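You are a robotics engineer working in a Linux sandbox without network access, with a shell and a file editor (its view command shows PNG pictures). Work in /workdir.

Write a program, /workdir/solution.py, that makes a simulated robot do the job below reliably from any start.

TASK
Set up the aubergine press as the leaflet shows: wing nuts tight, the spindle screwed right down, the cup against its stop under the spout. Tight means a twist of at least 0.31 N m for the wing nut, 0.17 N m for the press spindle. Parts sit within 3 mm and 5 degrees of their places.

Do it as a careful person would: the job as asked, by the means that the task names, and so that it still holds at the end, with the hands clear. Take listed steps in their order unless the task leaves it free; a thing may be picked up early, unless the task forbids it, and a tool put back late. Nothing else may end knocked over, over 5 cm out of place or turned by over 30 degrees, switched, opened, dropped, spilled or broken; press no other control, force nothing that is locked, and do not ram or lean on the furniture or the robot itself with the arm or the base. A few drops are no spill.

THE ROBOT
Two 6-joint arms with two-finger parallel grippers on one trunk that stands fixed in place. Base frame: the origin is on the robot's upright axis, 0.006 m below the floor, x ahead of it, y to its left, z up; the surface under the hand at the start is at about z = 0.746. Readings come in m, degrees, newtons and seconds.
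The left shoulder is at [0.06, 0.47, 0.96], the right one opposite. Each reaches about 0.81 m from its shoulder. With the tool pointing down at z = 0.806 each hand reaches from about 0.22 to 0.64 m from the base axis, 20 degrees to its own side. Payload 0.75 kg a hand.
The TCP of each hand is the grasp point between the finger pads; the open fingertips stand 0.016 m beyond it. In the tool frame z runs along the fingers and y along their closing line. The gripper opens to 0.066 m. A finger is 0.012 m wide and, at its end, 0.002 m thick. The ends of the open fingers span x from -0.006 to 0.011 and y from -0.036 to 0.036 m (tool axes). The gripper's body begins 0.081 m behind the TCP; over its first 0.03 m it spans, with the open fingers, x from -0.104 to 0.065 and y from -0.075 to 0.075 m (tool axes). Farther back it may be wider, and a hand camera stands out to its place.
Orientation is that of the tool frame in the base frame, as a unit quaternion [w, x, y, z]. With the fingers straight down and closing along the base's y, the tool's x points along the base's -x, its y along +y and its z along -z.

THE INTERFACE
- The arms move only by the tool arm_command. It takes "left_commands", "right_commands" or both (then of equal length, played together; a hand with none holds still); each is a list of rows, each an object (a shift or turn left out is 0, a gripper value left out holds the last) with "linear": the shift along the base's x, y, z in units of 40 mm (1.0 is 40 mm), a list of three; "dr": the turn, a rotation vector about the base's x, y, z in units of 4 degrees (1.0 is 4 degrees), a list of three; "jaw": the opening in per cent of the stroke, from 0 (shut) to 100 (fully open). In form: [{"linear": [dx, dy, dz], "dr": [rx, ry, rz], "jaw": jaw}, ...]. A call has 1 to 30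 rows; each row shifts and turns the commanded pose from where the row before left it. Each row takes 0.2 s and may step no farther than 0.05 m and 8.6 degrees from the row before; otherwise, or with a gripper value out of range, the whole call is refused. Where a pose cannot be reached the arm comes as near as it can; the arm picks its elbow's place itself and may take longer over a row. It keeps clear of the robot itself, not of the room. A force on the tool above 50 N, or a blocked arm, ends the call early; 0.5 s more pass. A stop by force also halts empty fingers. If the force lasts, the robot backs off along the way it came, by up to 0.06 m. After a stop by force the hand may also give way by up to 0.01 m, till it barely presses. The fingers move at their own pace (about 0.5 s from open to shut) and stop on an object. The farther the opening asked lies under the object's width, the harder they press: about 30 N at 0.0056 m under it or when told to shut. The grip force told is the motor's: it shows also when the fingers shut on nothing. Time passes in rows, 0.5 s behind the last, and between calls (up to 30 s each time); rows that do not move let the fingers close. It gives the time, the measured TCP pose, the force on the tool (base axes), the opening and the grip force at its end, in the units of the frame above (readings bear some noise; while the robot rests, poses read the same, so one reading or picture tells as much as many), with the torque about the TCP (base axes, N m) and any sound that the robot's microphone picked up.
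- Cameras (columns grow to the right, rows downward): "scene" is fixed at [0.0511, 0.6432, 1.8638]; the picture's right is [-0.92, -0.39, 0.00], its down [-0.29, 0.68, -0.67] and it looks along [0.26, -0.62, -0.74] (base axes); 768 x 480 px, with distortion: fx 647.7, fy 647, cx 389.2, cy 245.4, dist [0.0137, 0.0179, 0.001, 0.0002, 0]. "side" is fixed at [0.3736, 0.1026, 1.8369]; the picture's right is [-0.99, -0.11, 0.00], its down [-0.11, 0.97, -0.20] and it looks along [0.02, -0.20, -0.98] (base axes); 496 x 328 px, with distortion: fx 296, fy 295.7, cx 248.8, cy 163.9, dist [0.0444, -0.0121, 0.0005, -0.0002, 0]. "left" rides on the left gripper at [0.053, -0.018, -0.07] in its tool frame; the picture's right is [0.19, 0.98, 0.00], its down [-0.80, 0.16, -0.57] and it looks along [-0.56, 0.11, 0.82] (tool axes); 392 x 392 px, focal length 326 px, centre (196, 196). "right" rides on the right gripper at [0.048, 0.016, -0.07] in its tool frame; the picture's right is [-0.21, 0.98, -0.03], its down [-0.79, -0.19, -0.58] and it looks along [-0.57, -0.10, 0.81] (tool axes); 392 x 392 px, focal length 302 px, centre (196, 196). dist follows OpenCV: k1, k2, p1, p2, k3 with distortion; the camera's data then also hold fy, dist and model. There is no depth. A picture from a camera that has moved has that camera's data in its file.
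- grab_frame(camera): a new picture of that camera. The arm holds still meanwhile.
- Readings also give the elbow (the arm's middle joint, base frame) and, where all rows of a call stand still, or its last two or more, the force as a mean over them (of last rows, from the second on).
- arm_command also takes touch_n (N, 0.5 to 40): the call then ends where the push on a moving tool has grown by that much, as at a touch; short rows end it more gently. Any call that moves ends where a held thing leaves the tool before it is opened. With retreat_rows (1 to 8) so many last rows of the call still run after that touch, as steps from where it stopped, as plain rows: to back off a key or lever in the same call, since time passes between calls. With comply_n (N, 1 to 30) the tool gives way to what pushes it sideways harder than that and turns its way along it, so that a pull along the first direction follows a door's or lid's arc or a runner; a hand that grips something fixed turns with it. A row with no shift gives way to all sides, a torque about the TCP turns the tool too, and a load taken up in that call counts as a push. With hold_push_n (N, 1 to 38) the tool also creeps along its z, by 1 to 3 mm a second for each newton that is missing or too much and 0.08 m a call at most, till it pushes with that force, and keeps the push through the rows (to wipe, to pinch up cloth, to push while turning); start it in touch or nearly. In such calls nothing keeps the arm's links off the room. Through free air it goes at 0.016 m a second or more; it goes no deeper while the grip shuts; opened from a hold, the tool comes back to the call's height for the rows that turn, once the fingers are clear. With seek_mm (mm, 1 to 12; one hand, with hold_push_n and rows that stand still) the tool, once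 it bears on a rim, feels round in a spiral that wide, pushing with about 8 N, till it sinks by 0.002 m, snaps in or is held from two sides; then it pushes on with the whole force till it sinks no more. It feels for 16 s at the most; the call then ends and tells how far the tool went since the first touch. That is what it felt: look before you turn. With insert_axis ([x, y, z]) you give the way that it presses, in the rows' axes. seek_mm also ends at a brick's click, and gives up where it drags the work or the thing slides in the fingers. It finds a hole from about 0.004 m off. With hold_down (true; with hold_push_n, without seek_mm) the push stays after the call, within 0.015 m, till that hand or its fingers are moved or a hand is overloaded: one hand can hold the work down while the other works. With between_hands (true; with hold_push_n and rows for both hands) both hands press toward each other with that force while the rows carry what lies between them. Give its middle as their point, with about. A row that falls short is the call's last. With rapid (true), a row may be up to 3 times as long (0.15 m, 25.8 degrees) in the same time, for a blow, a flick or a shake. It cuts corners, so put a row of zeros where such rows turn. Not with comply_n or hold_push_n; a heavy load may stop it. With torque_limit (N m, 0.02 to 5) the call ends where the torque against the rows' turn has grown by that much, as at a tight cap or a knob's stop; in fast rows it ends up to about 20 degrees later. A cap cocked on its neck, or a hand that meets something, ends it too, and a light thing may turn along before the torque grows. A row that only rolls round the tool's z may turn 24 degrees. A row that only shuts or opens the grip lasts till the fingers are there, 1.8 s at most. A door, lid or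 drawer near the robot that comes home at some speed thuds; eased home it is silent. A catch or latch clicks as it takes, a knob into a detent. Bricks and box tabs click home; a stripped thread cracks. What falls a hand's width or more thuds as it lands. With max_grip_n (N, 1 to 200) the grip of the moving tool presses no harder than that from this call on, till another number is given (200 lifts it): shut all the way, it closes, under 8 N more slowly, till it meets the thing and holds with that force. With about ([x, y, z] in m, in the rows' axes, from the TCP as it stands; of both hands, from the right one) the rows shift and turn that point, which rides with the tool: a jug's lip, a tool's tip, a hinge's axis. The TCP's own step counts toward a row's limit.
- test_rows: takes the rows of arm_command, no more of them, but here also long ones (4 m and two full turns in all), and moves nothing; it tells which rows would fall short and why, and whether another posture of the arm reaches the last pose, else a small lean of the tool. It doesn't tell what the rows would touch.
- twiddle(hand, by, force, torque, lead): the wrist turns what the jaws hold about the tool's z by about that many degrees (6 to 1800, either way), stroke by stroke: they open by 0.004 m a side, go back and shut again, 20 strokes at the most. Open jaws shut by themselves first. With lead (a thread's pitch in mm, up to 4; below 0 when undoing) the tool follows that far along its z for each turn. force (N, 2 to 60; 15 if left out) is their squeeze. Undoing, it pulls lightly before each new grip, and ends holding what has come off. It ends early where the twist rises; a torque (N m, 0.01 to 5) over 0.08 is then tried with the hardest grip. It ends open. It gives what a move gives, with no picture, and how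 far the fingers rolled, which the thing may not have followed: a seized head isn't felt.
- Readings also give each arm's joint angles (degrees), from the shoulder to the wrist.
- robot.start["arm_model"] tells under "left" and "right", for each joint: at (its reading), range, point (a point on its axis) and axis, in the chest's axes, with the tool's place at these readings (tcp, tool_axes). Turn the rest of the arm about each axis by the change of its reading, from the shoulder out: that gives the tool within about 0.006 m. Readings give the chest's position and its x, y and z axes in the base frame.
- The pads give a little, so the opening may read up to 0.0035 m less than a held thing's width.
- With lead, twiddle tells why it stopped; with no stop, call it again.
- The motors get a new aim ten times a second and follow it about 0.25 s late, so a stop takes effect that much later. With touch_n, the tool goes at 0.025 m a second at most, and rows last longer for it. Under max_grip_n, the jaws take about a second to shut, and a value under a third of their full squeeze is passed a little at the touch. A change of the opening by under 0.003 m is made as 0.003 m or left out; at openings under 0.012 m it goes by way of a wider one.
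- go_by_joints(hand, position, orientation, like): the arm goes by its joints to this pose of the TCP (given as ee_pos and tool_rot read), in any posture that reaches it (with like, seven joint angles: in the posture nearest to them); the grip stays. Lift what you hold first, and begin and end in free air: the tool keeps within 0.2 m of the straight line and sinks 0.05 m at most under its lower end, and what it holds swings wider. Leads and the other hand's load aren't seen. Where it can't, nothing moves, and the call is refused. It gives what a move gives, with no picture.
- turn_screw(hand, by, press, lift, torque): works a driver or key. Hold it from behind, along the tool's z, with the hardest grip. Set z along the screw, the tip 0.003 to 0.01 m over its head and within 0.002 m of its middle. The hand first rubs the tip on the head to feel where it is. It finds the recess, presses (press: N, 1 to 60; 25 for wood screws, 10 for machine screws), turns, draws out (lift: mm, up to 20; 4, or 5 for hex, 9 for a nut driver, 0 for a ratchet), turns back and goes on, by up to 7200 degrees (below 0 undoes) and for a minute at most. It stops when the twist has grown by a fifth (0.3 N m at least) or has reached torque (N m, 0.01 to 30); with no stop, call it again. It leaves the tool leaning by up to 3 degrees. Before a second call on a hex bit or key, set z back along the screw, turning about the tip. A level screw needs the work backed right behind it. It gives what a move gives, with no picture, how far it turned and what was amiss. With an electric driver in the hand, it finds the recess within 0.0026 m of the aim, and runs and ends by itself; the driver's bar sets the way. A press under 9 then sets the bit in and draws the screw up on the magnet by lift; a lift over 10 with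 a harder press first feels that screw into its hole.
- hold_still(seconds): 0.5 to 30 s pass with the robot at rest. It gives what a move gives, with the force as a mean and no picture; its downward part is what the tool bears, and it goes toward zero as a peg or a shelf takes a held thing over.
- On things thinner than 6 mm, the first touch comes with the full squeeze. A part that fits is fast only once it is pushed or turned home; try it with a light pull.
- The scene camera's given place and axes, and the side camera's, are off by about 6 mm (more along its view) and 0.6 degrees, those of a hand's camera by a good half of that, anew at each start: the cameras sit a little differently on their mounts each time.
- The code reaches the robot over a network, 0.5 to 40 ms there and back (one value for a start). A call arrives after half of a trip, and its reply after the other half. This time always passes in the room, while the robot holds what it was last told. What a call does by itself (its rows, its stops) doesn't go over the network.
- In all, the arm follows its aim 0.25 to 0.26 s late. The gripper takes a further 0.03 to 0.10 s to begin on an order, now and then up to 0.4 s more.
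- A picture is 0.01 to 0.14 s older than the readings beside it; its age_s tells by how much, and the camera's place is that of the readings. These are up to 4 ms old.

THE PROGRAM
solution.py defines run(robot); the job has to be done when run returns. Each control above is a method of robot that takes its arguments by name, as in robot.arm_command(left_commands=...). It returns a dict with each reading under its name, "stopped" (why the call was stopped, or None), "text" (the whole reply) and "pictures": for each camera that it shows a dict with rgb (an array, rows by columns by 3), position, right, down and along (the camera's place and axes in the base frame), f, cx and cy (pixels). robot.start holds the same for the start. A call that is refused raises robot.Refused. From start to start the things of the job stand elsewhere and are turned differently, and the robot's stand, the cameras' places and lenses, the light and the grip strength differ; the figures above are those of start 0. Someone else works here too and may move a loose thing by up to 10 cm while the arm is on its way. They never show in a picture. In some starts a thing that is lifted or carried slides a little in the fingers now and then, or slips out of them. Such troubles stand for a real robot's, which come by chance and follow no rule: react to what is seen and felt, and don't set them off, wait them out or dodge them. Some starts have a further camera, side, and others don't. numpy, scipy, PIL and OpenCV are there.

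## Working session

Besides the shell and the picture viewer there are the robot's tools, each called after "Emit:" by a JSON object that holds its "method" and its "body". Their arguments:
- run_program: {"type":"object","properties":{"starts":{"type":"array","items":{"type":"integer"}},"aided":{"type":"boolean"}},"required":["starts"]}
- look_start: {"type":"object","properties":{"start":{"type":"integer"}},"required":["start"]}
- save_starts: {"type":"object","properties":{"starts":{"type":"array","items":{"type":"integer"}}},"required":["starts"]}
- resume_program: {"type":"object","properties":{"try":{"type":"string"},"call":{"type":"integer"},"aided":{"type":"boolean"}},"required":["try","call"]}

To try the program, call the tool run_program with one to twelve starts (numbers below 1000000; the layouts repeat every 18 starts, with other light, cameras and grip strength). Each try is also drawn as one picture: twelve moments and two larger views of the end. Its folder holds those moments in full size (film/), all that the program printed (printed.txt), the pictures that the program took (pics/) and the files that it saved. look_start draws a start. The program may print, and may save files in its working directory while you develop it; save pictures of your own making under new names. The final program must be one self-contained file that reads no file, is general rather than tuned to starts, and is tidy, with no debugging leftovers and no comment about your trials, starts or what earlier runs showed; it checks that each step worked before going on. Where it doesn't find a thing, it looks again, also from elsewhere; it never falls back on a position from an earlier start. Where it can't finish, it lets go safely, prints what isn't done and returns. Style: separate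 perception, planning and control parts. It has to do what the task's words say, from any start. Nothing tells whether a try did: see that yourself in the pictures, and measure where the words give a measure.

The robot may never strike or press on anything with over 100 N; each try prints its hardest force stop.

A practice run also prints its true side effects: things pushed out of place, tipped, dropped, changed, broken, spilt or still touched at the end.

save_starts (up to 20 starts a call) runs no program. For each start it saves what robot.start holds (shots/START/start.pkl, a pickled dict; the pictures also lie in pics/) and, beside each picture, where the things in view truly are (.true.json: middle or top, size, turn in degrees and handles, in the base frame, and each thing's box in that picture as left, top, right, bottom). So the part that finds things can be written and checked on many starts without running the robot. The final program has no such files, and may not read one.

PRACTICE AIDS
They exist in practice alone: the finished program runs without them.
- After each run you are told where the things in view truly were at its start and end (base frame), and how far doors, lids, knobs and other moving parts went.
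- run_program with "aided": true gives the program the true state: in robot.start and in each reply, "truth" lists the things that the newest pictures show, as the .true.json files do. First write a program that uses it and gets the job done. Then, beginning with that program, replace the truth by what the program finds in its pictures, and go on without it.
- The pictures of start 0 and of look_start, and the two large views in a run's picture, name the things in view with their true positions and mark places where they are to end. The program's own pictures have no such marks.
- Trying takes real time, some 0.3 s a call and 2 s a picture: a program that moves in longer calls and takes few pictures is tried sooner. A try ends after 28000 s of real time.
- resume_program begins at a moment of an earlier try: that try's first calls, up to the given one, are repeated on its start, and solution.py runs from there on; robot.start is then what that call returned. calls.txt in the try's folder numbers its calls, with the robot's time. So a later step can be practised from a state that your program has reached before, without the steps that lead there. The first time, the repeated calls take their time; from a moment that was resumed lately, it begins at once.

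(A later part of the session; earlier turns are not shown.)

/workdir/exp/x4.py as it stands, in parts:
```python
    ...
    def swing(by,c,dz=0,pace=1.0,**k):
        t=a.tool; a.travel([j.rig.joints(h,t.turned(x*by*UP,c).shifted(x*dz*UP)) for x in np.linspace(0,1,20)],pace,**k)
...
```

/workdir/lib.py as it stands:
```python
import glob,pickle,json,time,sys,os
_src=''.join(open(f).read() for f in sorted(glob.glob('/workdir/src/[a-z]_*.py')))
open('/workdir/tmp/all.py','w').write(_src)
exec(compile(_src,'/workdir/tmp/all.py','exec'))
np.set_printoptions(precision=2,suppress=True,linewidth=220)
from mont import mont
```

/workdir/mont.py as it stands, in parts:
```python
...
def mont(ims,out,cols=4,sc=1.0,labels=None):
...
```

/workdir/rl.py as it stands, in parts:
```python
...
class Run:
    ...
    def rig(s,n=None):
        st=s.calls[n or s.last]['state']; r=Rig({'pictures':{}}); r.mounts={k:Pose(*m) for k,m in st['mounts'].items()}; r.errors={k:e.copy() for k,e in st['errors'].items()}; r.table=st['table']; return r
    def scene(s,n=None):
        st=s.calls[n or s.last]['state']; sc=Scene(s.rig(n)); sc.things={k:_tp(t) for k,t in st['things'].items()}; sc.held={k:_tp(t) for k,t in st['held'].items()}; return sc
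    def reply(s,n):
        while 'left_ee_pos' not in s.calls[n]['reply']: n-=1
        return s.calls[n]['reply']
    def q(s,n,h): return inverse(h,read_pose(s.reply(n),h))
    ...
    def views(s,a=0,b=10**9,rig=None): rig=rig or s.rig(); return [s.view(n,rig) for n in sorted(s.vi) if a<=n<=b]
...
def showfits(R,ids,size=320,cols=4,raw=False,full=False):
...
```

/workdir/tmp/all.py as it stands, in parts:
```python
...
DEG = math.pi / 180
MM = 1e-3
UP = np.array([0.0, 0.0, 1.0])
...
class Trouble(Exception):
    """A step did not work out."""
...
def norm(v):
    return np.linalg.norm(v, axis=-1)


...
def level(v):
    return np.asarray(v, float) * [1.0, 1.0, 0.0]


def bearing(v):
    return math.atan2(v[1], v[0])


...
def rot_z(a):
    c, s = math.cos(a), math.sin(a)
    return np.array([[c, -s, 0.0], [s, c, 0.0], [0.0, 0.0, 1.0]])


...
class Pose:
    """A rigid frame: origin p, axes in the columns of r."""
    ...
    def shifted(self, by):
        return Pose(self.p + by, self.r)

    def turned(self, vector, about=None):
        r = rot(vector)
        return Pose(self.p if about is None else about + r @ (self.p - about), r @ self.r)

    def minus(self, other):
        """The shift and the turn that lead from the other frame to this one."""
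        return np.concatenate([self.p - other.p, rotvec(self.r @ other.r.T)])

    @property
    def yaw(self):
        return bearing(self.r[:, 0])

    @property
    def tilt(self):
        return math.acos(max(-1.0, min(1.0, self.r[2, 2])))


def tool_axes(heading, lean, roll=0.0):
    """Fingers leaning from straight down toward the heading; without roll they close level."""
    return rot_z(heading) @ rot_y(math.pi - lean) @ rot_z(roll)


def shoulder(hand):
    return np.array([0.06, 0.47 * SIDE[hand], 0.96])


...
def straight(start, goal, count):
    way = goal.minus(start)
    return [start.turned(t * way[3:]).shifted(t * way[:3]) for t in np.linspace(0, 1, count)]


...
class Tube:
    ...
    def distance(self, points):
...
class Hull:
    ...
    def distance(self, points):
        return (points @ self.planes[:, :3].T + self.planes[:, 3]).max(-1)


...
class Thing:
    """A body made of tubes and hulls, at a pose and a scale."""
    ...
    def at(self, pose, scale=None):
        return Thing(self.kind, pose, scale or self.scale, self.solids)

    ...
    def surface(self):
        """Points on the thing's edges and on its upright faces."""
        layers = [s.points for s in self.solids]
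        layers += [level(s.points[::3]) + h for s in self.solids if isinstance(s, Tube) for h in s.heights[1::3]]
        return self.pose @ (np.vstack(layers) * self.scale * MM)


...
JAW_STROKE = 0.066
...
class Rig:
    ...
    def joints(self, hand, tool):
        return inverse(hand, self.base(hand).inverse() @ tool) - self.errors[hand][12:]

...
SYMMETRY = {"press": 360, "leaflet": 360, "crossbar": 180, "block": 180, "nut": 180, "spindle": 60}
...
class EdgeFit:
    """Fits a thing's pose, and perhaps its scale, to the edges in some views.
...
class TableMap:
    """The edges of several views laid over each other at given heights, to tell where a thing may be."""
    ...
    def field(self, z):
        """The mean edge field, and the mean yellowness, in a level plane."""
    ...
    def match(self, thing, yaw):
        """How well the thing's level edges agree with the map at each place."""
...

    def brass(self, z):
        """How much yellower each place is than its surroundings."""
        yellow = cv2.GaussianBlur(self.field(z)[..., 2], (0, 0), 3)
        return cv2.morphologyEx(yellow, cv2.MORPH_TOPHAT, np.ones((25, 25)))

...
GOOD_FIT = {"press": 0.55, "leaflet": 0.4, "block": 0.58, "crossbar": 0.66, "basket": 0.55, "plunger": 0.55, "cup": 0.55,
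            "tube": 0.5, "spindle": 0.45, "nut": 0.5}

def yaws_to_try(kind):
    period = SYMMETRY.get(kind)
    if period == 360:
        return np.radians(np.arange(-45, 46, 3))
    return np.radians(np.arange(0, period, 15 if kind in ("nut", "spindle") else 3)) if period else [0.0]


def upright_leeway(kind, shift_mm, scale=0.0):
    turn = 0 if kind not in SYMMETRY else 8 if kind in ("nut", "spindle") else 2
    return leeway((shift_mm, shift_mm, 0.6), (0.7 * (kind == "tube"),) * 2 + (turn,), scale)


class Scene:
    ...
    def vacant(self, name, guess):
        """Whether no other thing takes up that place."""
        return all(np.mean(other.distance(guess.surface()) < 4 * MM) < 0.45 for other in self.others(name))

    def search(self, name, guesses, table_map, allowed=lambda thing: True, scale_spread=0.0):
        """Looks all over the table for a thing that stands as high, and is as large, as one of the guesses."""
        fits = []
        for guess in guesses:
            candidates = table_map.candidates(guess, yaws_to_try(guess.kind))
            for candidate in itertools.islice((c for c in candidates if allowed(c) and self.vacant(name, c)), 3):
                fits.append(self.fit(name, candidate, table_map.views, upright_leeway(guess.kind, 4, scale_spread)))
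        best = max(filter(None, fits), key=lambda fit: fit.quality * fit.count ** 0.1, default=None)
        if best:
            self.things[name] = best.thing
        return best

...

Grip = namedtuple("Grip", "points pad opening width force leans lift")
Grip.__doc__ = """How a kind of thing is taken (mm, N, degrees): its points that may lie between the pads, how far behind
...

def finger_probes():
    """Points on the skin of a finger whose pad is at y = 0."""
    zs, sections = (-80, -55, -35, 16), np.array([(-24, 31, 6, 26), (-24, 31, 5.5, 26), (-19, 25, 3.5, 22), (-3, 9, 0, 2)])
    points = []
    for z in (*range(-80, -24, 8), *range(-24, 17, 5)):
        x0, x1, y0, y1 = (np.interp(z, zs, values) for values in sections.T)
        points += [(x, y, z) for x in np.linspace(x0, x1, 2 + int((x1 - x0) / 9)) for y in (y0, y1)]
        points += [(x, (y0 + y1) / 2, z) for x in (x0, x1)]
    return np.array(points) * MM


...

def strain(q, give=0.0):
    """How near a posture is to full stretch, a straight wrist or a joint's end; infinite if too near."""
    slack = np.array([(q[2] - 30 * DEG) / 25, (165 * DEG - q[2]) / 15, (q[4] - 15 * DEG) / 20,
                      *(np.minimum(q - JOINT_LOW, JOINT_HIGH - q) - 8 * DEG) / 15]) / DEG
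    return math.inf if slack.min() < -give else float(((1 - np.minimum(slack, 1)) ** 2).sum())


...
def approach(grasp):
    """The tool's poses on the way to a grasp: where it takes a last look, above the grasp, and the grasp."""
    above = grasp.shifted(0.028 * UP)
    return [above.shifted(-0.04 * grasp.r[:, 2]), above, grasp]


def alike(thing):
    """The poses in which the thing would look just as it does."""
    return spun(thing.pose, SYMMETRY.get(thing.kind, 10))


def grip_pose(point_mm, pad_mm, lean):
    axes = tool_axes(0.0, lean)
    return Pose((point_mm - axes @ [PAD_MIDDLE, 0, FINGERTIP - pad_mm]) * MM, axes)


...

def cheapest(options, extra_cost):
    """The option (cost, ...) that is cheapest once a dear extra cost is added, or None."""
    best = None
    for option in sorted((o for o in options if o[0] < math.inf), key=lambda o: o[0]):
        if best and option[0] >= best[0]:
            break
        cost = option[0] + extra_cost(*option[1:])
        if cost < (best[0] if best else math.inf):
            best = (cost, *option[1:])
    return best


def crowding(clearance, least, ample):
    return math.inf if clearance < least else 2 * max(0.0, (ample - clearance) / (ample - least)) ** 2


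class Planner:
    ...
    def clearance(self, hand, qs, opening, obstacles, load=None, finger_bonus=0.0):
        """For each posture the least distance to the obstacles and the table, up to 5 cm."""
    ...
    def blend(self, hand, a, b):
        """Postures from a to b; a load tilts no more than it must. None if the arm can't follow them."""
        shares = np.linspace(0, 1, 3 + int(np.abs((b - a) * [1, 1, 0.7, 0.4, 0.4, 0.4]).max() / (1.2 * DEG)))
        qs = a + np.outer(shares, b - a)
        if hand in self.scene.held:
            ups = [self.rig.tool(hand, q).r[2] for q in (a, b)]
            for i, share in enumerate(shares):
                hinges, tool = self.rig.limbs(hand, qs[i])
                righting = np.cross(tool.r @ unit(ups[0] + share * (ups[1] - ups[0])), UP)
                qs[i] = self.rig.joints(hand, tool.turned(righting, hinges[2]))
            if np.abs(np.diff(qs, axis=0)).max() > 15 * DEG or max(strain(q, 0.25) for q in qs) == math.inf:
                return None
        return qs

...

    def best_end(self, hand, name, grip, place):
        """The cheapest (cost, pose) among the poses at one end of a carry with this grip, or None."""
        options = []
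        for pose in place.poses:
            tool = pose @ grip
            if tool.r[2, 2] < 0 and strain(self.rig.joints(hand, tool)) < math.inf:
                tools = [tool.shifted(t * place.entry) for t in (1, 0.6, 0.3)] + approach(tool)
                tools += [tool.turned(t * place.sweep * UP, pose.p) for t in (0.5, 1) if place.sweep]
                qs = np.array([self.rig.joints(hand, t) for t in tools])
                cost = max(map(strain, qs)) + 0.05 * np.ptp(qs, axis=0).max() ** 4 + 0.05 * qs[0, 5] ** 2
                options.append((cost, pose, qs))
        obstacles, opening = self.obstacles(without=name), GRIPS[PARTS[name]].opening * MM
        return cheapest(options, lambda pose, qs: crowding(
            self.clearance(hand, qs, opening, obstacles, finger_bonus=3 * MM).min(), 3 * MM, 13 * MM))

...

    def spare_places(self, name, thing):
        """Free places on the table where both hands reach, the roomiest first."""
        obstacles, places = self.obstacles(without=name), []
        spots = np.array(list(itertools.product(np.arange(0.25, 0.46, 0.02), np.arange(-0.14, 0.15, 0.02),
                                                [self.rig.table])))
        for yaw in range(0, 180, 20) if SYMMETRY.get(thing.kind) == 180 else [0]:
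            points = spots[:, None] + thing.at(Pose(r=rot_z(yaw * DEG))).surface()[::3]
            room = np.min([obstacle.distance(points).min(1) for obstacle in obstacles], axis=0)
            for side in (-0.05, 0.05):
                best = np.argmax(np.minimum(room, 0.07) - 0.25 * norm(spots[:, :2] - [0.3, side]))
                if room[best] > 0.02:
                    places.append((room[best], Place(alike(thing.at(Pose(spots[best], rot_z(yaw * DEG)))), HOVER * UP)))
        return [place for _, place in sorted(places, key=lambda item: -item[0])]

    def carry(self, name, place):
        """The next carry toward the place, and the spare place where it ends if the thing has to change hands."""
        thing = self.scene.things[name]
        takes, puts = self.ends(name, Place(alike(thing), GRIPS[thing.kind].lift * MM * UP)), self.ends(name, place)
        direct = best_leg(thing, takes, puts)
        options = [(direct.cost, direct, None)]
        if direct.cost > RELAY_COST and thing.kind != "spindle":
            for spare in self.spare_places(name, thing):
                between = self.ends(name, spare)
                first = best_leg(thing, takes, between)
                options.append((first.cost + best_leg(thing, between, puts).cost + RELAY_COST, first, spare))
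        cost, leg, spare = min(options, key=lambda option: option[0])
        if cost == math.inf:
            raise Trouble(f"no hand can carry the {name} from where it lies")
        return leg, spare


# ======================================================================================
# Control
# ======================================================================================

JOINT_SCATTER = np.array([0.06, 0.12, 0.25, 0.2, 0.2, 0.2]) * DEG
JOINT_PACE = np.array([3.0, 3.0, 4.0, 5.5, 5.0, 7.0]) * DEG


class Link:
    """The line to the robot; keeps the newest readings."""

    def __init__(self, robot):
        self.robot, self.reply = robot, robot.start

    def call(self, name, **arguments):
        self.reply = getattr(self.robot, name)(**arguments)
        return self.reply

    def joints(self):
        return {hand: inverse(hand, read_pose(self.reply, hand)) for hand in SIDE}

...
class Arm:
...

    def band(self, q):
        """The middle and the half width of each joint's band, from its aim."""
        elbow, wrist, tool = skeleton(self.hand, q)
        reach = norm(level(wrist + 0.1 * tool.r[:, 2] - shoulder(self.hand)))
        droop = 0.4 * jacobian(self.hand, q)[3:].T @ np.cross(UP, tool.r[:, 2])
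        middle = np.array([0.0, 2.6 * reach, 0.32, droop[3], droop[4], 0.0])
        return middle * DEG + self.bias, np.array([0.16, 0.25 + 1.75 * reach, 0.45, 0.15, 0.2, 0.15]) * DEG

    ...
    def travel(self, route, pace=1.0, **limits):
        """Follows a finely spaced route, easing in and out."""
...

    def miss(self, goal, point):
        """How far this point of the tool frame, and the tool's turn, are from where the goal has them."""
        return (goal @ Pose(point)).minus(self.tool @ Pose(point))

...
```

View /workdir/tmp/a.png

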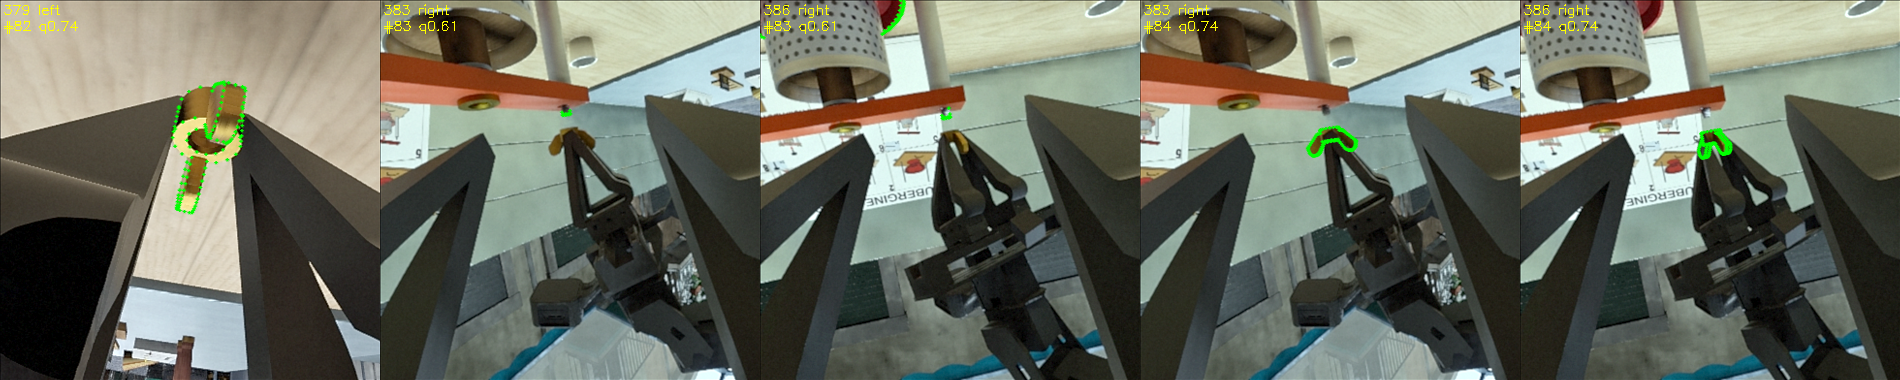

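```bash
cd /workdir && head -14 runs/008_start13/printed.txt | cut -c1-200; python3 - <<'E'
from rl import *
for d in ('008_start13','008_start1','008_start14','008_start3'):
    R=Run(d); print(d)
    for i,f in enumerate(R.fits):
        if len(f['views'])>9: print('  ',i,f['n'],f['thing'][0],(f['thing'][1]/MM).round(),'%.2f'%f['quality'],f['count']) if d.endswith('13') or f['thing'][0] in('nut','spindle') else 0
E
```

```text
[112] press [548.28 -29.23 749.97] -4.9 0.955
[112] leaflet [ 881.58 -122.73  750.4 ] -7.3 1.004
[112] block [ 586.14 -313.76  748.87] 116.1 0.955
[112] basket [419.12 186.51 749.91] 0.0 0.955
[112] plunger [550.86 228.26 749.5 ] 0.0 0.955
[112] crossbar [ 377.34 -221.94  749.34] 103.9 0.955
[112] cup [641.71 366.78 748.77] -0.0 0.955
[112] first tube [ 569.96 -235.18  780.1 ] 0.0 0.955
[112] second tube [ 565.27 -299.93  780.01] 0.0 0.955
[112] spindle [ 612.03 -365.68  753.89] 42.4 0.955
[112] first nut [489.1  293.79 748.96] 74.0 0.955
[112] second nut [413.64  19.25 746.89] 85.4 0.955
[112] ===== basket
[112] LEG basket left 0.49  lean 38
008_start13
   0 59 press [548. -29. 750.] 0.85 7952
   1 59 press [402. 175. 750.] 0.32 4690
   2 59 press [399. 194. 750.] 0.34 4506
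   3 59 press [548. -29. 750.] 0.85 7952
   4 59 press [531. 178. 749.] 0.27 7971
   5 59 press [394. 193. 748.] 0.30 4280
   6 59 leaflet [ 691. -383.  750.] 0.33 2270
   7 59 leaflet [ 689. -114.  748.] 0.24 2269
   8 59 leaflet [693. -99. 749.] 0.24 2160
   9 59 leaflet [ 881. -123.  750.] 0.86 2287
   10 59 leaflet [887. -48. 751.] 0.55 2164
   11 59 leaflet [897.  -1. 748.] 0.48 2152
   12 59 leaflet [ 881. -123.  750.] 0.86 2287
   13 59 leaflet [ 704. -397.  749.] 0.31 2108
   14 59 leaflet [915. 103. 749.] 0.56 2111
   15 59 block [ 586. -314.  749.] 0.83 1966
   16 59 block [ 572. -285.  748.] 0.52 1914
   17 59 block [436. -33. 748.] 0.48 1171
   18 59 basket [419. 187. 749.] 0.83 1405
   19 59 basket [ 765. -203.  748.] 0.29 1802
   20 59 basket [521. 242. 751.] 0.34 1678
   21 59 plunger [551. 228. 749.] 0.91 1446
   22 59 plunger [ 378. -222.  750.] 0.39 722
   23 59 plunger [649. 360. 749.] 0.39 1466
   24 59 crossbar [ 377. -222.  749.] 0.90 1391
   25 59 crossbar [ 356. -134.  748.] 0.45 1411
   26 59 crossbar [ 399. -308.  749.] 0.45 1479
   27 59 cup [642. 367. 749.] 0.88 2343
   28 59 cup [436. -19. 748.] 0.43 1247
   29 59 cup [804.  -9. 747.] 0.46 2339
   30 59 tube [ 565. -300.  780.] 0.82 980
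   31 59 tube [ 570. -235.  780.] 0.85 1189
   32 59 tube [427. 151. 780.] 0.26 427
   33 59 tube [ 565. -300.  780.] 0.84 951
   34 59 tube [427. 151. 780.] 0.26 427
   35 59 tube [ 326. -146.  780.] 0.28 456
   36 59 spindle [ 612. -366.  754.] 0.83 427
   37 59 spindle [395. 187. 753.] 0.42 212
   38 59 spindle [427. 165. 754.] 0.41 270
   39 59 nut [413.  12. 748.] 0.48 838
   40 59 nut [489. 294. 749.] 0.75 1324
   41 59 nut [178.  75. 749.] 0.45 334
   42 59 nut [413.  12. 748.] 0.48 838
   43 59 nut [178.  75. 749.] 0.45 334
   44 59 nut [ 771. -199.  748.] 0.43 1588
   45 112 press [548. -29. 750.] 0.84 16526
   46 112 press [404. 172. 749.] 0.32 9665
   47 112 press [400. 192. 750.] 0.31 9470
   48 112 press [548. -29. 750.] 0.84 16526
   49 112 press [394. 194. 749.] 0.32 8596
   50 112 press [530. 177. 749.] 0.27 16203
   51 112 leaflet [ 690. -382.  750.] 0.33 4429
   52 112 leaflet [ 695. -115.  748.] 0.24 4554
   53 112 leaflet [ 694. -103.  749.] 0.24 4385
   54 112 leaflet [ 882. -123.  750.] 0.86 4582
   55 112 leaflet [887. -49. 751.] 0.53 4413
   56 112 leaflet [898.   4. 749.] 0.47 4348
   57 112 leaflet [ 882. -123.  750.] 0.86 4584
   58 112 leaflet [ 705. -395.  750.] 0.31 4161
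   59 112 leaflet [914. 103. 750.] 0.55 4223
   60 112 block [ 586. -314.  749.] 0.84 3886
   61 112 block [441. -35. 750.] 0.47 2514
   62 112 block [ 208. -538.  750.] 0.50 1283
   63 112 basket [419. 187. 750.] 0.85 2775
   64 112 basket [ 765. -202.  748.] 0.29 3565
   65 112 basket [506. 214. 748.] 0.30 3333
   66 112 plunger [551. 228. 749.] 0.91 2693
   67 112 plunger [ 378. -222.  750.] 0.37 1519
   68 112 plunger [649. 360. 749.] 0.39 3075
   69 112 crossbar [ 377. -222.  749.] 0.91 2754
   70 112 crossbar [ 356. -135.  749.] 0.46 2724
   71 112 crossbar [ 399. -310.  749.] 0.45 2944
   72 112 cup [642. 367. 749.] 0.88 4890
   73 112 cup [437. -18. 747.] 0.43 2363
   74 112 cup [ 204. -605.  749.] 0.43 1308
   75 112 tube [ 565. -300.  780.] 0.84 1828
   76 112 tube [ 570. -235.  780.] 0.85 2157
   77 112 tube [321. 226. 779.] 0.41 430
   78 112 tube [ 565. -300.  780.] 0.86 1776
   79 112 tube [321. 226. 779.] 0.41 430
   80 112 tube [ 359. -196.  780.] 0.27 1036
   81 112 spindle [ 612. -366.  754.] 0.83 835
   82 112 spindle [395. 187. 753.] 0.48 401
   83 112 spindle [433. 175. 753.] 0.40 528
   84 112 nut [417.  48. 749.] 0.48 1496
   85 112 nut [414.  19. 747.] 0.50 1480
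   86 112 nut [489. 294. 749.] 0.75 2729
   87 112 nut [417.  48. 749.] 0.48 1496
   88 112 nut [414.  19. 747.] 0.50 1480
   89 112 nut [ 172. -214.  749.] 0.46 597
008_start1
   36 58 spindle [ 563. -359.  753.] 0.83 253
   37 58 spindle [447. 284. 753.] 0.40 220
   38 58 spindle [413. 263. 752.] 0.41 227
   39 58 nut [536. 390. 748.] 0.73 1138
   40 58 nut [416. 106. 748.] 0.51 872
   41 58 nut [ 308. -675.  748.] 0.43 277
   42 58 nut [416. 106. 748.] 0.51 872
   43 58 nut [ 308. -675.  748.] 0.43 277
   44 58 nut [419.  -9. 747.] 0.45 901
008_start14
   36 59 spindle [ 515. -432.  738.] 0.84 236
   37 59 spindle [442. 202. 739.] 0.43 319
   38 59 spindle [ 518. -332.  738.] 0.30 363
   39 59 nut [571. 200. 733.] 0.75 1334
   40 59 nut [377. 242. 734.] 0.76 785
   41 59 nut [421.  28. 733.] 0.47 918
   42 59 nut [377. 242. 734.] 0.76 785
   43 59 nut [421.  28. 733.] 0.47 918
   44 59 nut [416. -67. 733.] 0.50 867
008_start3
   36 59 spindle [ 557. -407.  737.] 0.83 283
   37 59 spindle [397. 124. 738.] 0.46 275
   38 59 spindle [ 197. -660.  737.] 0.35 99
   39 59 nut [592. 232. 732.] 0.78 1494
   40 59 nut [478. 308. 732.] 0.74 1230
   41 59 nut [422.  -0. 732.] 0.47 1102
   42 59 nut [478. 308. 732.] 0.74 1230
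   43 59 nut [422.  -0. 732.] 0.47 1102
   44 59 nut [ 406. -120.  731.] 0.50 1113
```

```bash
cd /workdir && cat > tmp/t.py <<'E'
import sys; sys.path[:0]=['/workdir','/workdir/tmp']
from rl import *
ims=[]
for d,N in (('008_start13',((436,278),(489,294))),('008_start1',((414,369),(534,389)))):
    R=Run(d); n=R.fits[0]['n']; rig=R.rig(n+1 if d.endswith('1') else 113); V=R.views(0,n,rig); sc=R.scene(113 if d.endswith('13') else n+1); s=sc.things['press'].scale
    M=TableMap(rig,V); th=Thing('nut',Pose(rig.table*UP),s)
    e=np.max([M.match(th,y) for y in yaws_to_try('nut')],0); b=M.brass(rig.table+0.011*s); y=M.field(rig.table+0.011*s)[...,2]
    for A,k in((e,700),(b,700),(y,300)):
        im=cv2.applyColorMap(np.clip(A*k,0,255).astype(np.uint8),cv2.COLORMAP_JET)
        for p in N:
            c=((np.array(p)*MM-M.CORNER)/M.CELL).astype(int); cv2.circle(im,tuple(map(int,c)),22,(255,255,255)); print(d,p,'%.2f'%A[c[1]-3:c[1]+4,c[0]-3:c[0]+4].max())
        ims.append(im[380:,:480])
    for p in N:
        g=th.at(Pose([p[0]*MM,p[1]*MM,rig.table],rot_z(1.55))); f=EdgeFit(rig,g,V,upright_leeway('nut',4),[t for t in sc.things.values() if t.kind!='nut']); print(f.quality,f.count,sc.vacant('x',g),[(n,round(np.mean(o.distance(g.surface())<4*MM),2)) for n,o in sc.things.items()])
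mont(ims,'tmp/a.png',3)
E
python3 tmp/t.py
```

```text
008_start13 (436, 278) 0.07
008_start13 (489, 294) 0.13
008_start13 (436, 278) 0.19
008_start13 (489, 294) 0.19
008_start13 (436, 278) 0.63
008_start13 (489, 294) 0.69
0.7149418524326627 1011 True [('press', np.float64(0.0)), ('leaflet', np.float64(0.0)), ('block', np.float64(0.0)), ('basket', np.float64(0.0)), ('plunger', np.float64(0.0)), ('crossbar', np.float64(0.0)), ('cup', np.float64(0.0)), ('first tube', np.float64(0.0)), ('second tube', np.float64(0.0)), ('spindle', np.float64(0.0)), ('first nut', np.float64(0.0)), ('second nut', np.float64(0.0))]
0.7508021973857066 1320 False [('press', np.float64(0.0)), ('leaflet', np.float64(0.0)), ('block', np.float64(0.0)), ('basket', np.float64(0.0)), ('plunger', np.float64(0.0)), ('crossbar', np.float64(0.0)), ('cup', np.float64(0.0)), ('first tube', np.float64(0.0)), ('second tube', np.float64(0.0)), ('spindle', np.float64(0.0)), ('first nut', np.float64(0.89)), ('second nut', np.float64(0.0))]
008_start1 (414, 369) 0.13
008_start1 (534, 389) 0.14
008_start1 (414, 369) 0.20
008_start1 (534, 389) 0.35
008_start1 (414, 369) 0.47
008_start1 (534, 389) 0.62
0.7644452532470324 562 True [('press', np.float64(0.0)), ('leaflet', np.float64(0.0)), ('block', np.float64(0.0)), ('basket', np.float64(0.0)), ('plunger', np.float64(0.0)), ('crossbar', np.float64(0.0)), ('cup', np.float64(0.0)), ('first tube', np.float64(0.0)), ('second tube', np.float64(0.0)), ('spindle', np.float64(0.0)), ('first nut', np.float64(0.0)), ('second nut', np.float64(0.0))]
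0.724378125351875 1138 False [('press', np.float64(0.0)), ('leaflet', np.float64(0.0)), ('block', np.float64(0.0)), ('basket', np.float64(0.0)), ('plunger', np.float64(0.0)), ('crossbar', np.float64(0.0)), ('cup', np.float64(0.0)), ('first tube', np.float64(0.0)), ('second tube', np.float64(0.0)), ('spindle', np.float64(0.0)), ('first nut', np.float64(1.0)), ('second nut', np.float64(0.0))]
```

View /workdir/tmp/a.png

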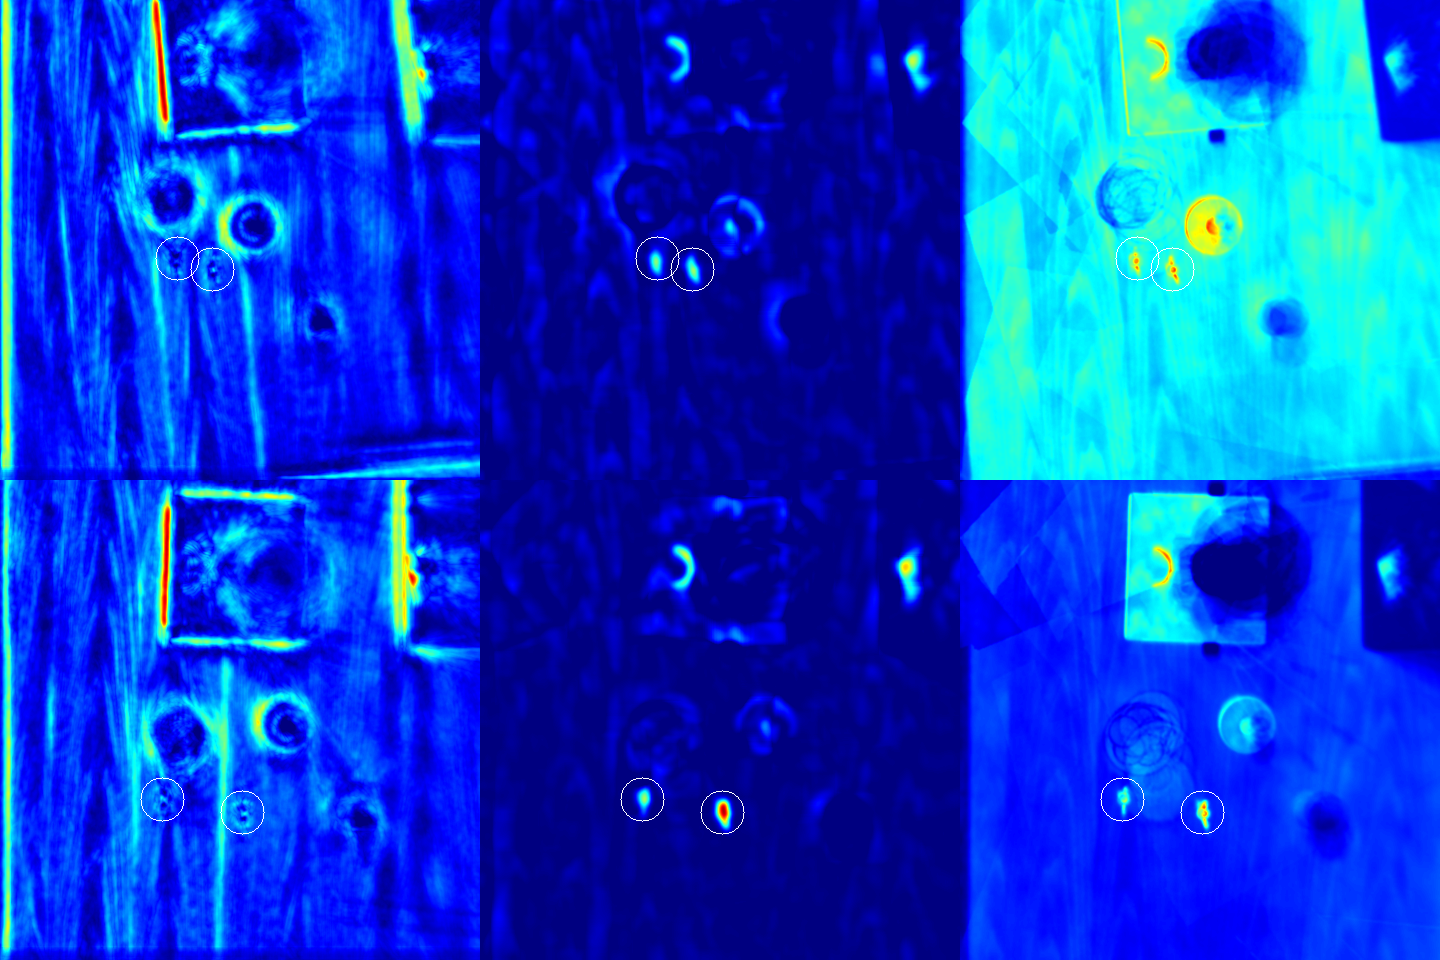

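```bash
cd /workdir && python3 - <<'E'
def sub(f,a,b):
    s=open(f).read(); assert s.count(a)==1,(f,a,s.count(a)); open(f,'w').write(s.replace(a,b))
def between(f,a,b,new):
    s=open(f).read(); i=s.index(a); j=s.index(b,i) if b else len(s); open(f,'w').write(s[:i]+new+s[j:])
open('ed.py','w').write('''def sub(f,a,b):
    f=[g for g in __import__('glob').glob('/workdir/src/%s_*.py'%f)][0] if len(f)==1 else f
    s=open(f).read(); assert s.count(a)==1,(f,a,s.count(a)); open(f,'w').write(s.replace(a,b))
def between(f,a,b,new):
    f=[g for g in __import__('glob').glob('/workdir/src/%s_*.py'%f)][0] if len(f)==1 else f
    s=open(f).read(); assert s.count(a)==1,(f,a,s.count(a)); i=s.index(a); j=s.index(b,i+1) if b else len(s); open(f,'w').write(s[:i]+new+s[j:])
''')
E
python3 - <<'E'
from ed import *
between('d','    def brass(self, z):',None,'''    def match_brass(self, thing, yaw):
        """How much yellower than its surroundings the thing's footprint is at each place."""
        points = thing.at(Pose(r=rot_z(yaw))).surface()
        half = int(norm(level(points)).max() / self.CELL) + 2
        kernel = np.zeros((2 * half + 1, 2 * half + 1), np.float32)
        kernel[tuple(((points[:, 1::-1] / self.CELL).round().astype(int) + half).T)] = 1
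        yellow = cv2.GaussianBlur(self.field(thing.pose.p[2] + points[:, 2].mean())[..., 2], (0, 0), 1)
        return cv2.filter2D(cv2.morphologyEx(yellow, cv2.MORPH_TOPHAT, np.ones((25, 25))), -1, kernel / kernel.sum())

    def candidates(self, thing, yaws):
        """Poses of an upright thing whose height and scale are known, the likeliest first."""
        best, best_yaw = np.full(self.CELLS[::-1], -1.0), np.zeros(self.CELLS[::-1])
        for yaw in yaws:
            score = (self.match_brass if thing.kind == "nut" else self.match)(thing, yaw)
            best_yaw[score > best] = yaw
            best = np.maximum(best, score)
        rows, columns = np.nonzero((best == ndimage.maximum_filter(best, 15)) & (best > 0.02))
        for i in np.argsort(-best[rows, columns]):
            place = self.CORNER + self.CELL * np.array([columns[i], rows[i]])
            yield thing.at(Pose([*place, thing.pose.p[2]], rot_z(best_yaw[rows[i], columns[i]])))
''')
sub('e','"spindle": 0.45, "nut": 0.5}','"spindle": 0.52, "nut": 0.54}')
sub('e','self.vacant(name, c)), 3)','self.vacant(name, c)), 4)')

between('f','Grip = namedtuple(','def finger_probes','''Grip = namedtuple("Grip", "point turn pad width cost", defaults=(0.0,))
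Grip.__doc__ = """A way to hold a thing (mm, degrees): its point between the pads, the tool's heading from its x axis,
how far that point lies behind the fingertips, and its width there."""
Handling = namedtuple("Handling", "grips leans force lift")
Handling.__doc__ = """How a kind of thing is carried: the tool's leans, best first, the squeeze (N), the lift (mm)."""
Thread = namedtuple("Thread", "holds pitch travel snug tight")
Thread.__doc__ = """How a thing is screwed: grips with their play (degrees), pitch and way (mm), and the twists, as the
wrist reads them with its own friction, at which it bears and at which it is tight (N m)."""
Place = namedtuple("Place", "poses entry sweep", defaults=(0.0,))
Place.__doc__ = """One end of a carry: poses that will do, the offset of the way in, a turn to leave room for."""
Hold = namedtuple("Hold", "cost hand grip tool")
Hold.__doc__ = """A grip by one hand at one lean; tool is the tool's pose in the thing's frame."""
Leg = namedtuple("Leg", "cost hold start goal")
Leg.__doc__ = """One carry, with the thing's pose at each end."""
Stance = namedtuple("Stance", "cost hand lean low high")
Stance.__doc__ = """The tool's lean, and the headings between which it swings to screw a thing."""

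BOSS, WING_TIPS, KNOB = Grip((0, 0, 8.5), 0, 3, 18), Grip((0, 0, 14.5), 90, 7, 46, 1.2), Grip((0, 0, 87), 0, 10, 49)
HANDLING = {
    "basket": Handling([Grip((0, y, 72), 0, 9, 2) for y in (47.4, -47.4)], (10, 20, 30, 38, 45), 200, 35),
    "plunger": Handling([Grip((0, 0, 37), 0, 7, 30)], (25, 35, 42, 46, 50, 54, 12, 0), 200, 30),
    "tube": Handling([Grip((0, 0, 140), 0, 12, 20)], (50, 60, 40, 70, 30, 78, 20), 200, 45),
    "crossbar": Handling([Grip((-x, 0, 9), 0, 4, 34, 0.02 * x) for x in (0, 14, 28)], (20, 30, 38, 44, 49, 10), 200, 35),
    "nut": Handling([BOSS._replace(turn=a, cost=0.04 * abs(a)) for a in (0, -14, 14)] + [WING_TIPS],
                    (15, 22, 28, 34, 40, 46, 5), 200, 30),
    "spindle": Handling([KNOB], (15, 25, 32, 39, 46, 53, 60, 5), 200, 50),
    "cup": Handling([Grip((0, 0, 31), 0, 9, 55)], (30, 38, 43, 48, 20, 53, 10), 15, 30),
}
THREADS = {"nut": Thread(((BOSS, 14), (WING_TIPS, 6)), 1.2, 8, 0.3, 0.56),
           "spindle": Thread(((KNOB, 6),), 2.0, 22, 0.27, 0.42)}
PAD_MIDDLE, FINGERTIP = 3.0, 16.0
HOVER = 14 * MM
RELAY_COST = 1.5


''')
sub('f','''    slack = np.array([(q[2] - 30 * DEG) / 25,''','''    slack = np.array([(q[2] - 30 * DEG) / 25,''')
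sub('f','def strain(q, give=0.0):','def strain(q, give=0.15):')
sub('f','strain(q, 0.25)','strain(q, 0.35)')
sub('f','''float(((1 - np.minimum(slack, 1)) ** 2).sum())''','''float(((1 - np.minimum(slack, 1)) ** 2 - 10 * np.minimum(slack, 0)).sum())''')
sub('f','''    return [above.shifted(-0.04 * grasp.r[:, 2]), above, grasp]''','''    return [above.shifted(-0.04 * grasp.r[:, 2]).turned(0.15 * np.cross(UP, grasp.r[:, 2])), above, grasp]''')
between('f','def grip_pose(','def cheapest','''def grip_pose(grip, scale, lean):
    """The tool's pose in the thing's frame."""
    axes = tool_axes(grip.turn * DEG, lean)
    return Pose((np.multiply(grip.point, scale) - axes @ [PAD_MIDDLE, 0, FINGERTIP - grip.pad]) * MM, axes)


def opening_for(grip):
    return min((grip.width + 20) * MM, JAW_STROKE)


def holds(thing):
    handling = HANDLING[thing.kind]
    return [Hold(0.08 * rank + grip.cost, hand, grip, grip_pose(grip, thing.scale, lean * DEG))
            for hand in SIDE for rank, lean in enumerate(handling.leans) for grip in handling.grips]


def best_leg(thing, takes, puts):
    """The cheapest carry, given each hold's best (cost, pose) at its two ends."""
    legs = [Leg(hold.cost + take[0] + 1.5 * put[0], hold, take[1], put[1])
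            for hold, take, put in zip(holds(thing), takes, puts) if take and put]
    return min(legs, key=lambda leg: leg.cost, default=Leg(math.inf, None, None, None))


def screwing_pose(thing, grip, lean, heading):
    return Pose(thing.pose.p, rot_z(heading - grip.turn * DEG)) @ grip_pose(grip, thing.scale, lean)


def next_stroke(thing, stance):
    """The heading, and the grip, at which the longest clockwise stroke begins."""
    period, options = SYMMETRY[thing.kind] * DEG, []
    cramped = stance.high - stance.low < period / len(THREADS[thing.kind].holds)
    for grip, play in THREADS[thing.kind].holds:
        last = stance.high + play * DEG
        square = last - (last - thing.pose.yaw - grip.turn * DEG) % period
        options.append((min(square + cramped * play * DEG, stance.high), grip))
    return max(options)


''')
between('f','    def best_end(','    def spare_places','''    def tightness(self, hand, qs, opening, obstacles):
        return crowding(self.clearance(hand, qs, opening, obstacles, finger_bonus=3 * MM).min(), 3 * MM, 13 * MM)

    def best_end(self, name, hold, place):
        """The cheapest (cost, pose) among the poses at one end of a carry with this hold, or None."""
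        options = []
        for pose in place.poses:
            tool = pose @ hold.tool
            if tool.r[2, 2] < 0 and strain(self.rig.joints(hold.hand, tool)) < math.inf:
                tools = [tool.shifted(t * place.entry) for t in (1, 0.6, 0.3)] + approach(tool)
                tools += [tool.turned(t * place.sweep * UP, pose.p) for t in (0.5, 1) if place.sweep]
                qs = np.array([self.rig.joints(hold.hand, t) for t in tools])
                cost = max(map(strain, qs)) + 0.05 * np.ptp(qs, axis=0).max() ** 4 + 0.05 * qs[0, 5] ** 2
                options.append((cost, pose, qs))
        obstacles = self.obstacles(without=name)
        return cheapest(options, lambda pose, qs: self.tightness(hold.hand, qs, opening_for(hold.grip), obstacles))

    def ends(self, name, place):
        return [self.best_end(name, hold, place) for hold in holds(self.scene.things[name])]

''')
between('f','    def carry(',None,'''    def carry(self, name, place):
        """The whole cost, the next carry toward the place, and the spare place where that ends, if the thing has to
        change hands or be taken anew."""
        thing = self.scene.things[name]
        takes, puts = self.ends(name, Place(alike(thing), HANDLING[thing.kind].lift * MM * UP)), self.ends(name, place)
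        direct = best_leg(thing, takes, puts)
        options = [(direct.cost, direct, None)]
        if direct.cost > RELAY_COST and thing.kind != "spindle":
            for spare in self.spare_places(name, thing):
                between = self.ends(name, spare)
                first = best_leg(thing, takes, between)
                options.append((first.cost + best_leg(thing, between, puts).cost + RELAY_COST, first, spare))
        return min(options, key=lambda option: option[0])

    def stance(self, name):
        """The stance with the longest easy strokes, from where the thing sits to the end of its thread."""
        thing, options = self.scene.things[name], []
        thread = THREADS[thing.kind]
        for hand, lean in itertools.product(SIDE, np.radians(np.arange(12, 62, 3))):
            headings = bearing(thing.pose.p - shoulder(hand)) + np.radians(np.arange(-99, 100, 3))
            tools = [screwing_pose(thing, thread.holds[0][0], lean, heading) for heading in headings]
            qs = np.array([[self.rig.joints(hand, tool.shifted(-sunk * MM * UP)) for tool in tools]
                           for sunk in (0, thread.travel)])
            strains = np.apply_along_axis(strain, 2, qs).max(0)
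            for steps in (21, 24, 28, 32, 42):
                for first in range(len(headings) - steps):
                    span = slice(first, first + steps + 1)
                    cost = strains[span].max() + 1.5 * lean + 150 / min(steps, 32 if thing.kind == "nut" else 42)
                    options.append((cost, hand, lean, headings[first], headings[first + steps], qs[0, span][::3]))
        obstacles = self.obstacles(without=name)
        best = cheapest(options, lambda hand, *rest: self.tightness(hand, rest[-1], JAW_STROKE, obstacles) / 4)
        if best is None:
            raise Trouble(f"no hand can turn the {name}")
        return Stance(*best[:-1])
''')

sub('g','''    def band(self, q):''','''    @property
    def heading(self):
        return bearing(self.tool.r[:, 1]) - 90 * DEG

    @property
    def twist(self):
        """The torque about the upright with which the tool is held back from turning clockwise."""
        return self.link.reply[self.hand + "_ft_torque"][2]

    def band(self, q):''')
sub('g','''    def miss(self, goal, point):''','''    def swing(self, axis, angle, goal=None, pace=1.0, **limits):
        """Turns the tool about the upright through a point; on the way it makes up what it would miss a goal by."""
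        start = self.tool
        poses = straight(start, goal.turned(-angle * UP, axis) if goal else start, 24)
        self.travel([self.rig.joints(self.hand, pose.turned(part * UP, axis))
                     for pose, part in zip(poses, np.linspace(0, angle, 24))], pace, **limits)

    def miss(self, goal, point):''')
E
grep -h "fit#.*\(left\|right\) \[[0-9]*\]" runs/008*/printed.txt | awk '{print $3,$6,$7}' | sort | tr '\n' ';'; grep -h "^\[[0-9]*\] \(opening\|LEG\)" runs/008*/printed.txt | awk '/LEG/{n=$3$4} /opening/{print n,$3}' | sort | tr '\n' ';'; grep -h "believed" runs/008*/printed.txt | cut -c1-220; python3 - <<'E'
from rl import *
R=Run('008_start1'); print([ (i,f['thing'][0],f['hand']) for i,f in enumerate(R.fits)][45:56]); showfits(R,[48,53],cols=4,full=True,size=440)
E
```

```text
basket q0.47 n18;basket q0.53 n20;basket q0.53 n25;basket q0.59 n44;crossbar q0.78 n119;crossbar q0.80 n111;crossbar q0.82 n109;crossbar q0.83 n107;nut q0.67 n90;nut q0.68 n102;nut q0.74 n95;plunger q0.61 n93;plunger q0.65 n76;plunger q0.66 n48;plunger q0.71 n47;tube q0.54 n16;tube q0.54 n22;tube q0.55 n17;tube q0.55 n23;tube q0.57 n21;tube q0.58 n18;tube q0.59 n24;tube q0.60 n19;tube q0.62 n26;tube q0.63 n24;tube q0.67 n27;tube q0.67 n28;basketleft 2.3;basketleft 3.2;basketleft 3.5999999999999996;basketright 3.4;crossbarleft 31.9;crossbarright 31.9;crossbarright 32.5;crossbarright 32.800000000000004;firstnut 16.0;firstnut 16.2;firstnut 16.2;firsttube 16.7;firsttube 17.2;firsttube 17.3;firsttube 17.5;firsttube 17.8;firsttube 18.4;firsttube 18.9;firsttube 19.0;plungerleft 27.4;plungerleft 27.7;plungerleft 27.7;plungerleft 29.1;secondtube 17.5;secondtube 18.4;secondtube 18.5;secondtube 18.599999999999998;[102] truth [0.553, 0.023, 0.856] yaw -156.0 tilt 0 z [0.818, 0.894] believed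 [555.49  22.79 818.23]
[144] truth [0.554, 0.022, 0.889] yaw 171.0 tilt 0 z [0.867, 0.91] believed [556.59  22.38 869.25]
[221] truth [0.549, 0.108, 0.838] yaw 27.0 tilt 0 z [0.764, 0.912] ; [0.608, -0.285, 0.854] yaw -45.0 tilt 0 z [0.78, 0.928] believed [551.03 108.48 763.86]
[260] truth [0.549, 0.108, 0.838] yaw 27.0 tilt 0 z [0.764, 0.912] ; [0.554, -0.062, 0.838] yaw 34.0 tilt 0 z [0.764, 0.912] believed [557.09 -60.51 763.3 ]
[360] truth [0.551, 0.023, 0.921] yaw -89.0 tilt 0 z [0.912, 0.93] believed [553.92  24.15 912.53]
[151] truth [0.551, -0.032, 0.857] yaw -177.0 tilt 0 z [0.819, 0.896] believed [549.3  -31.12 820.07]
[192] truth [0.552, -0.034, 0.891] yaw -173.0 tilt 0 z [0.869, 0.913] believed [550.43 -32.39 870.2 ]
[265] truth [0.559, 0.055, 0.84] yaw -175.0 tilt 0 z [0.764, 0.915] ; [0.567, -0.302, 0.855] yaw 74.0 tilt 0 z [0.78, 0.931] believed [558.04  57.12 764.85]
[309] truth [0.559, 0.055, 0.84] yaw -175.0 tilt 0 z [0.764, 0.915] ; [0.543, -0.117, 0.84] yaw 99.0 tilt 0 z [0.764, 0.915] believed [ 542.53 -115.38  764.24]
[354] truth [0.551, -0.031, 0.924] yaw -95.0 tilt 0 z [0.915, 0.933] believed [547.64 -28.36 915.69]
[96] truth [0.554, -0.034, 0.841] yaw 166.0 tilt 0 z [0.802, 0.879] believed [555.59 -36.44 804.47]
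[136] truth [0.554, -0.032, 0.874] yaw -156.0 tilt 0 z [0.852, 0.896] believed [558.09 -37.8  857.49]
[223] truth [0.56, 0.054, 0.823] yaw 107.0 tilt 0 z [0.748, 0.898] ; [0.522, -0.364, 0.839] yaw -27.0 tilt 0 z [0.763, 0.914] believed [563.71  49.68 749.35]
[266] truth [0.56, 0.054, 0.823] yaw 107.0 tilt 0 z [0.748, 0.898] ; [0.546, -0.12, 0.823] yaw -27.0 tilt 0 z [0.748, 0.898] believed [ 552.43 -121.15  747.27]
[310] truth [0.553, -0.032, 0.907] yaw 86.0 tilt 0 z [0.898, 0.916] believed [556.22 -33.47 900.05]
[90] truth [0.554, -0.081, 0.846] yaw -159.0 tilt 0 z [0.805, 0.886] believed [553.72 -80.68 806.61]
[125] truth [0.554, -0.083, 0.881] yaw -68.0 tilt 0 z [0.858, 0.904] believed [554.02 -84.31 858.52]
[203] truth [0.541, -0.276, 0.844] yaw 108.0 tilt 0 z [0.765, 0.922] ; [0.567, 0.009, 0.828] yaw -70.0 tilt 0 z [0.749, 0.906] believed [569.03   7.3  748.42]
[(45, 'basket', None), (46, 'basket', None), (47, 'basket', 'left'), (48, 'press', None), (49, 'basket', 'left'), (50, 'plunger', None), (51, 'plunger', None), (52, 'plunger', 'left'), (53, 'basket', None), (54, 'plunger', 'left'), (55, 'tube', None)]
```

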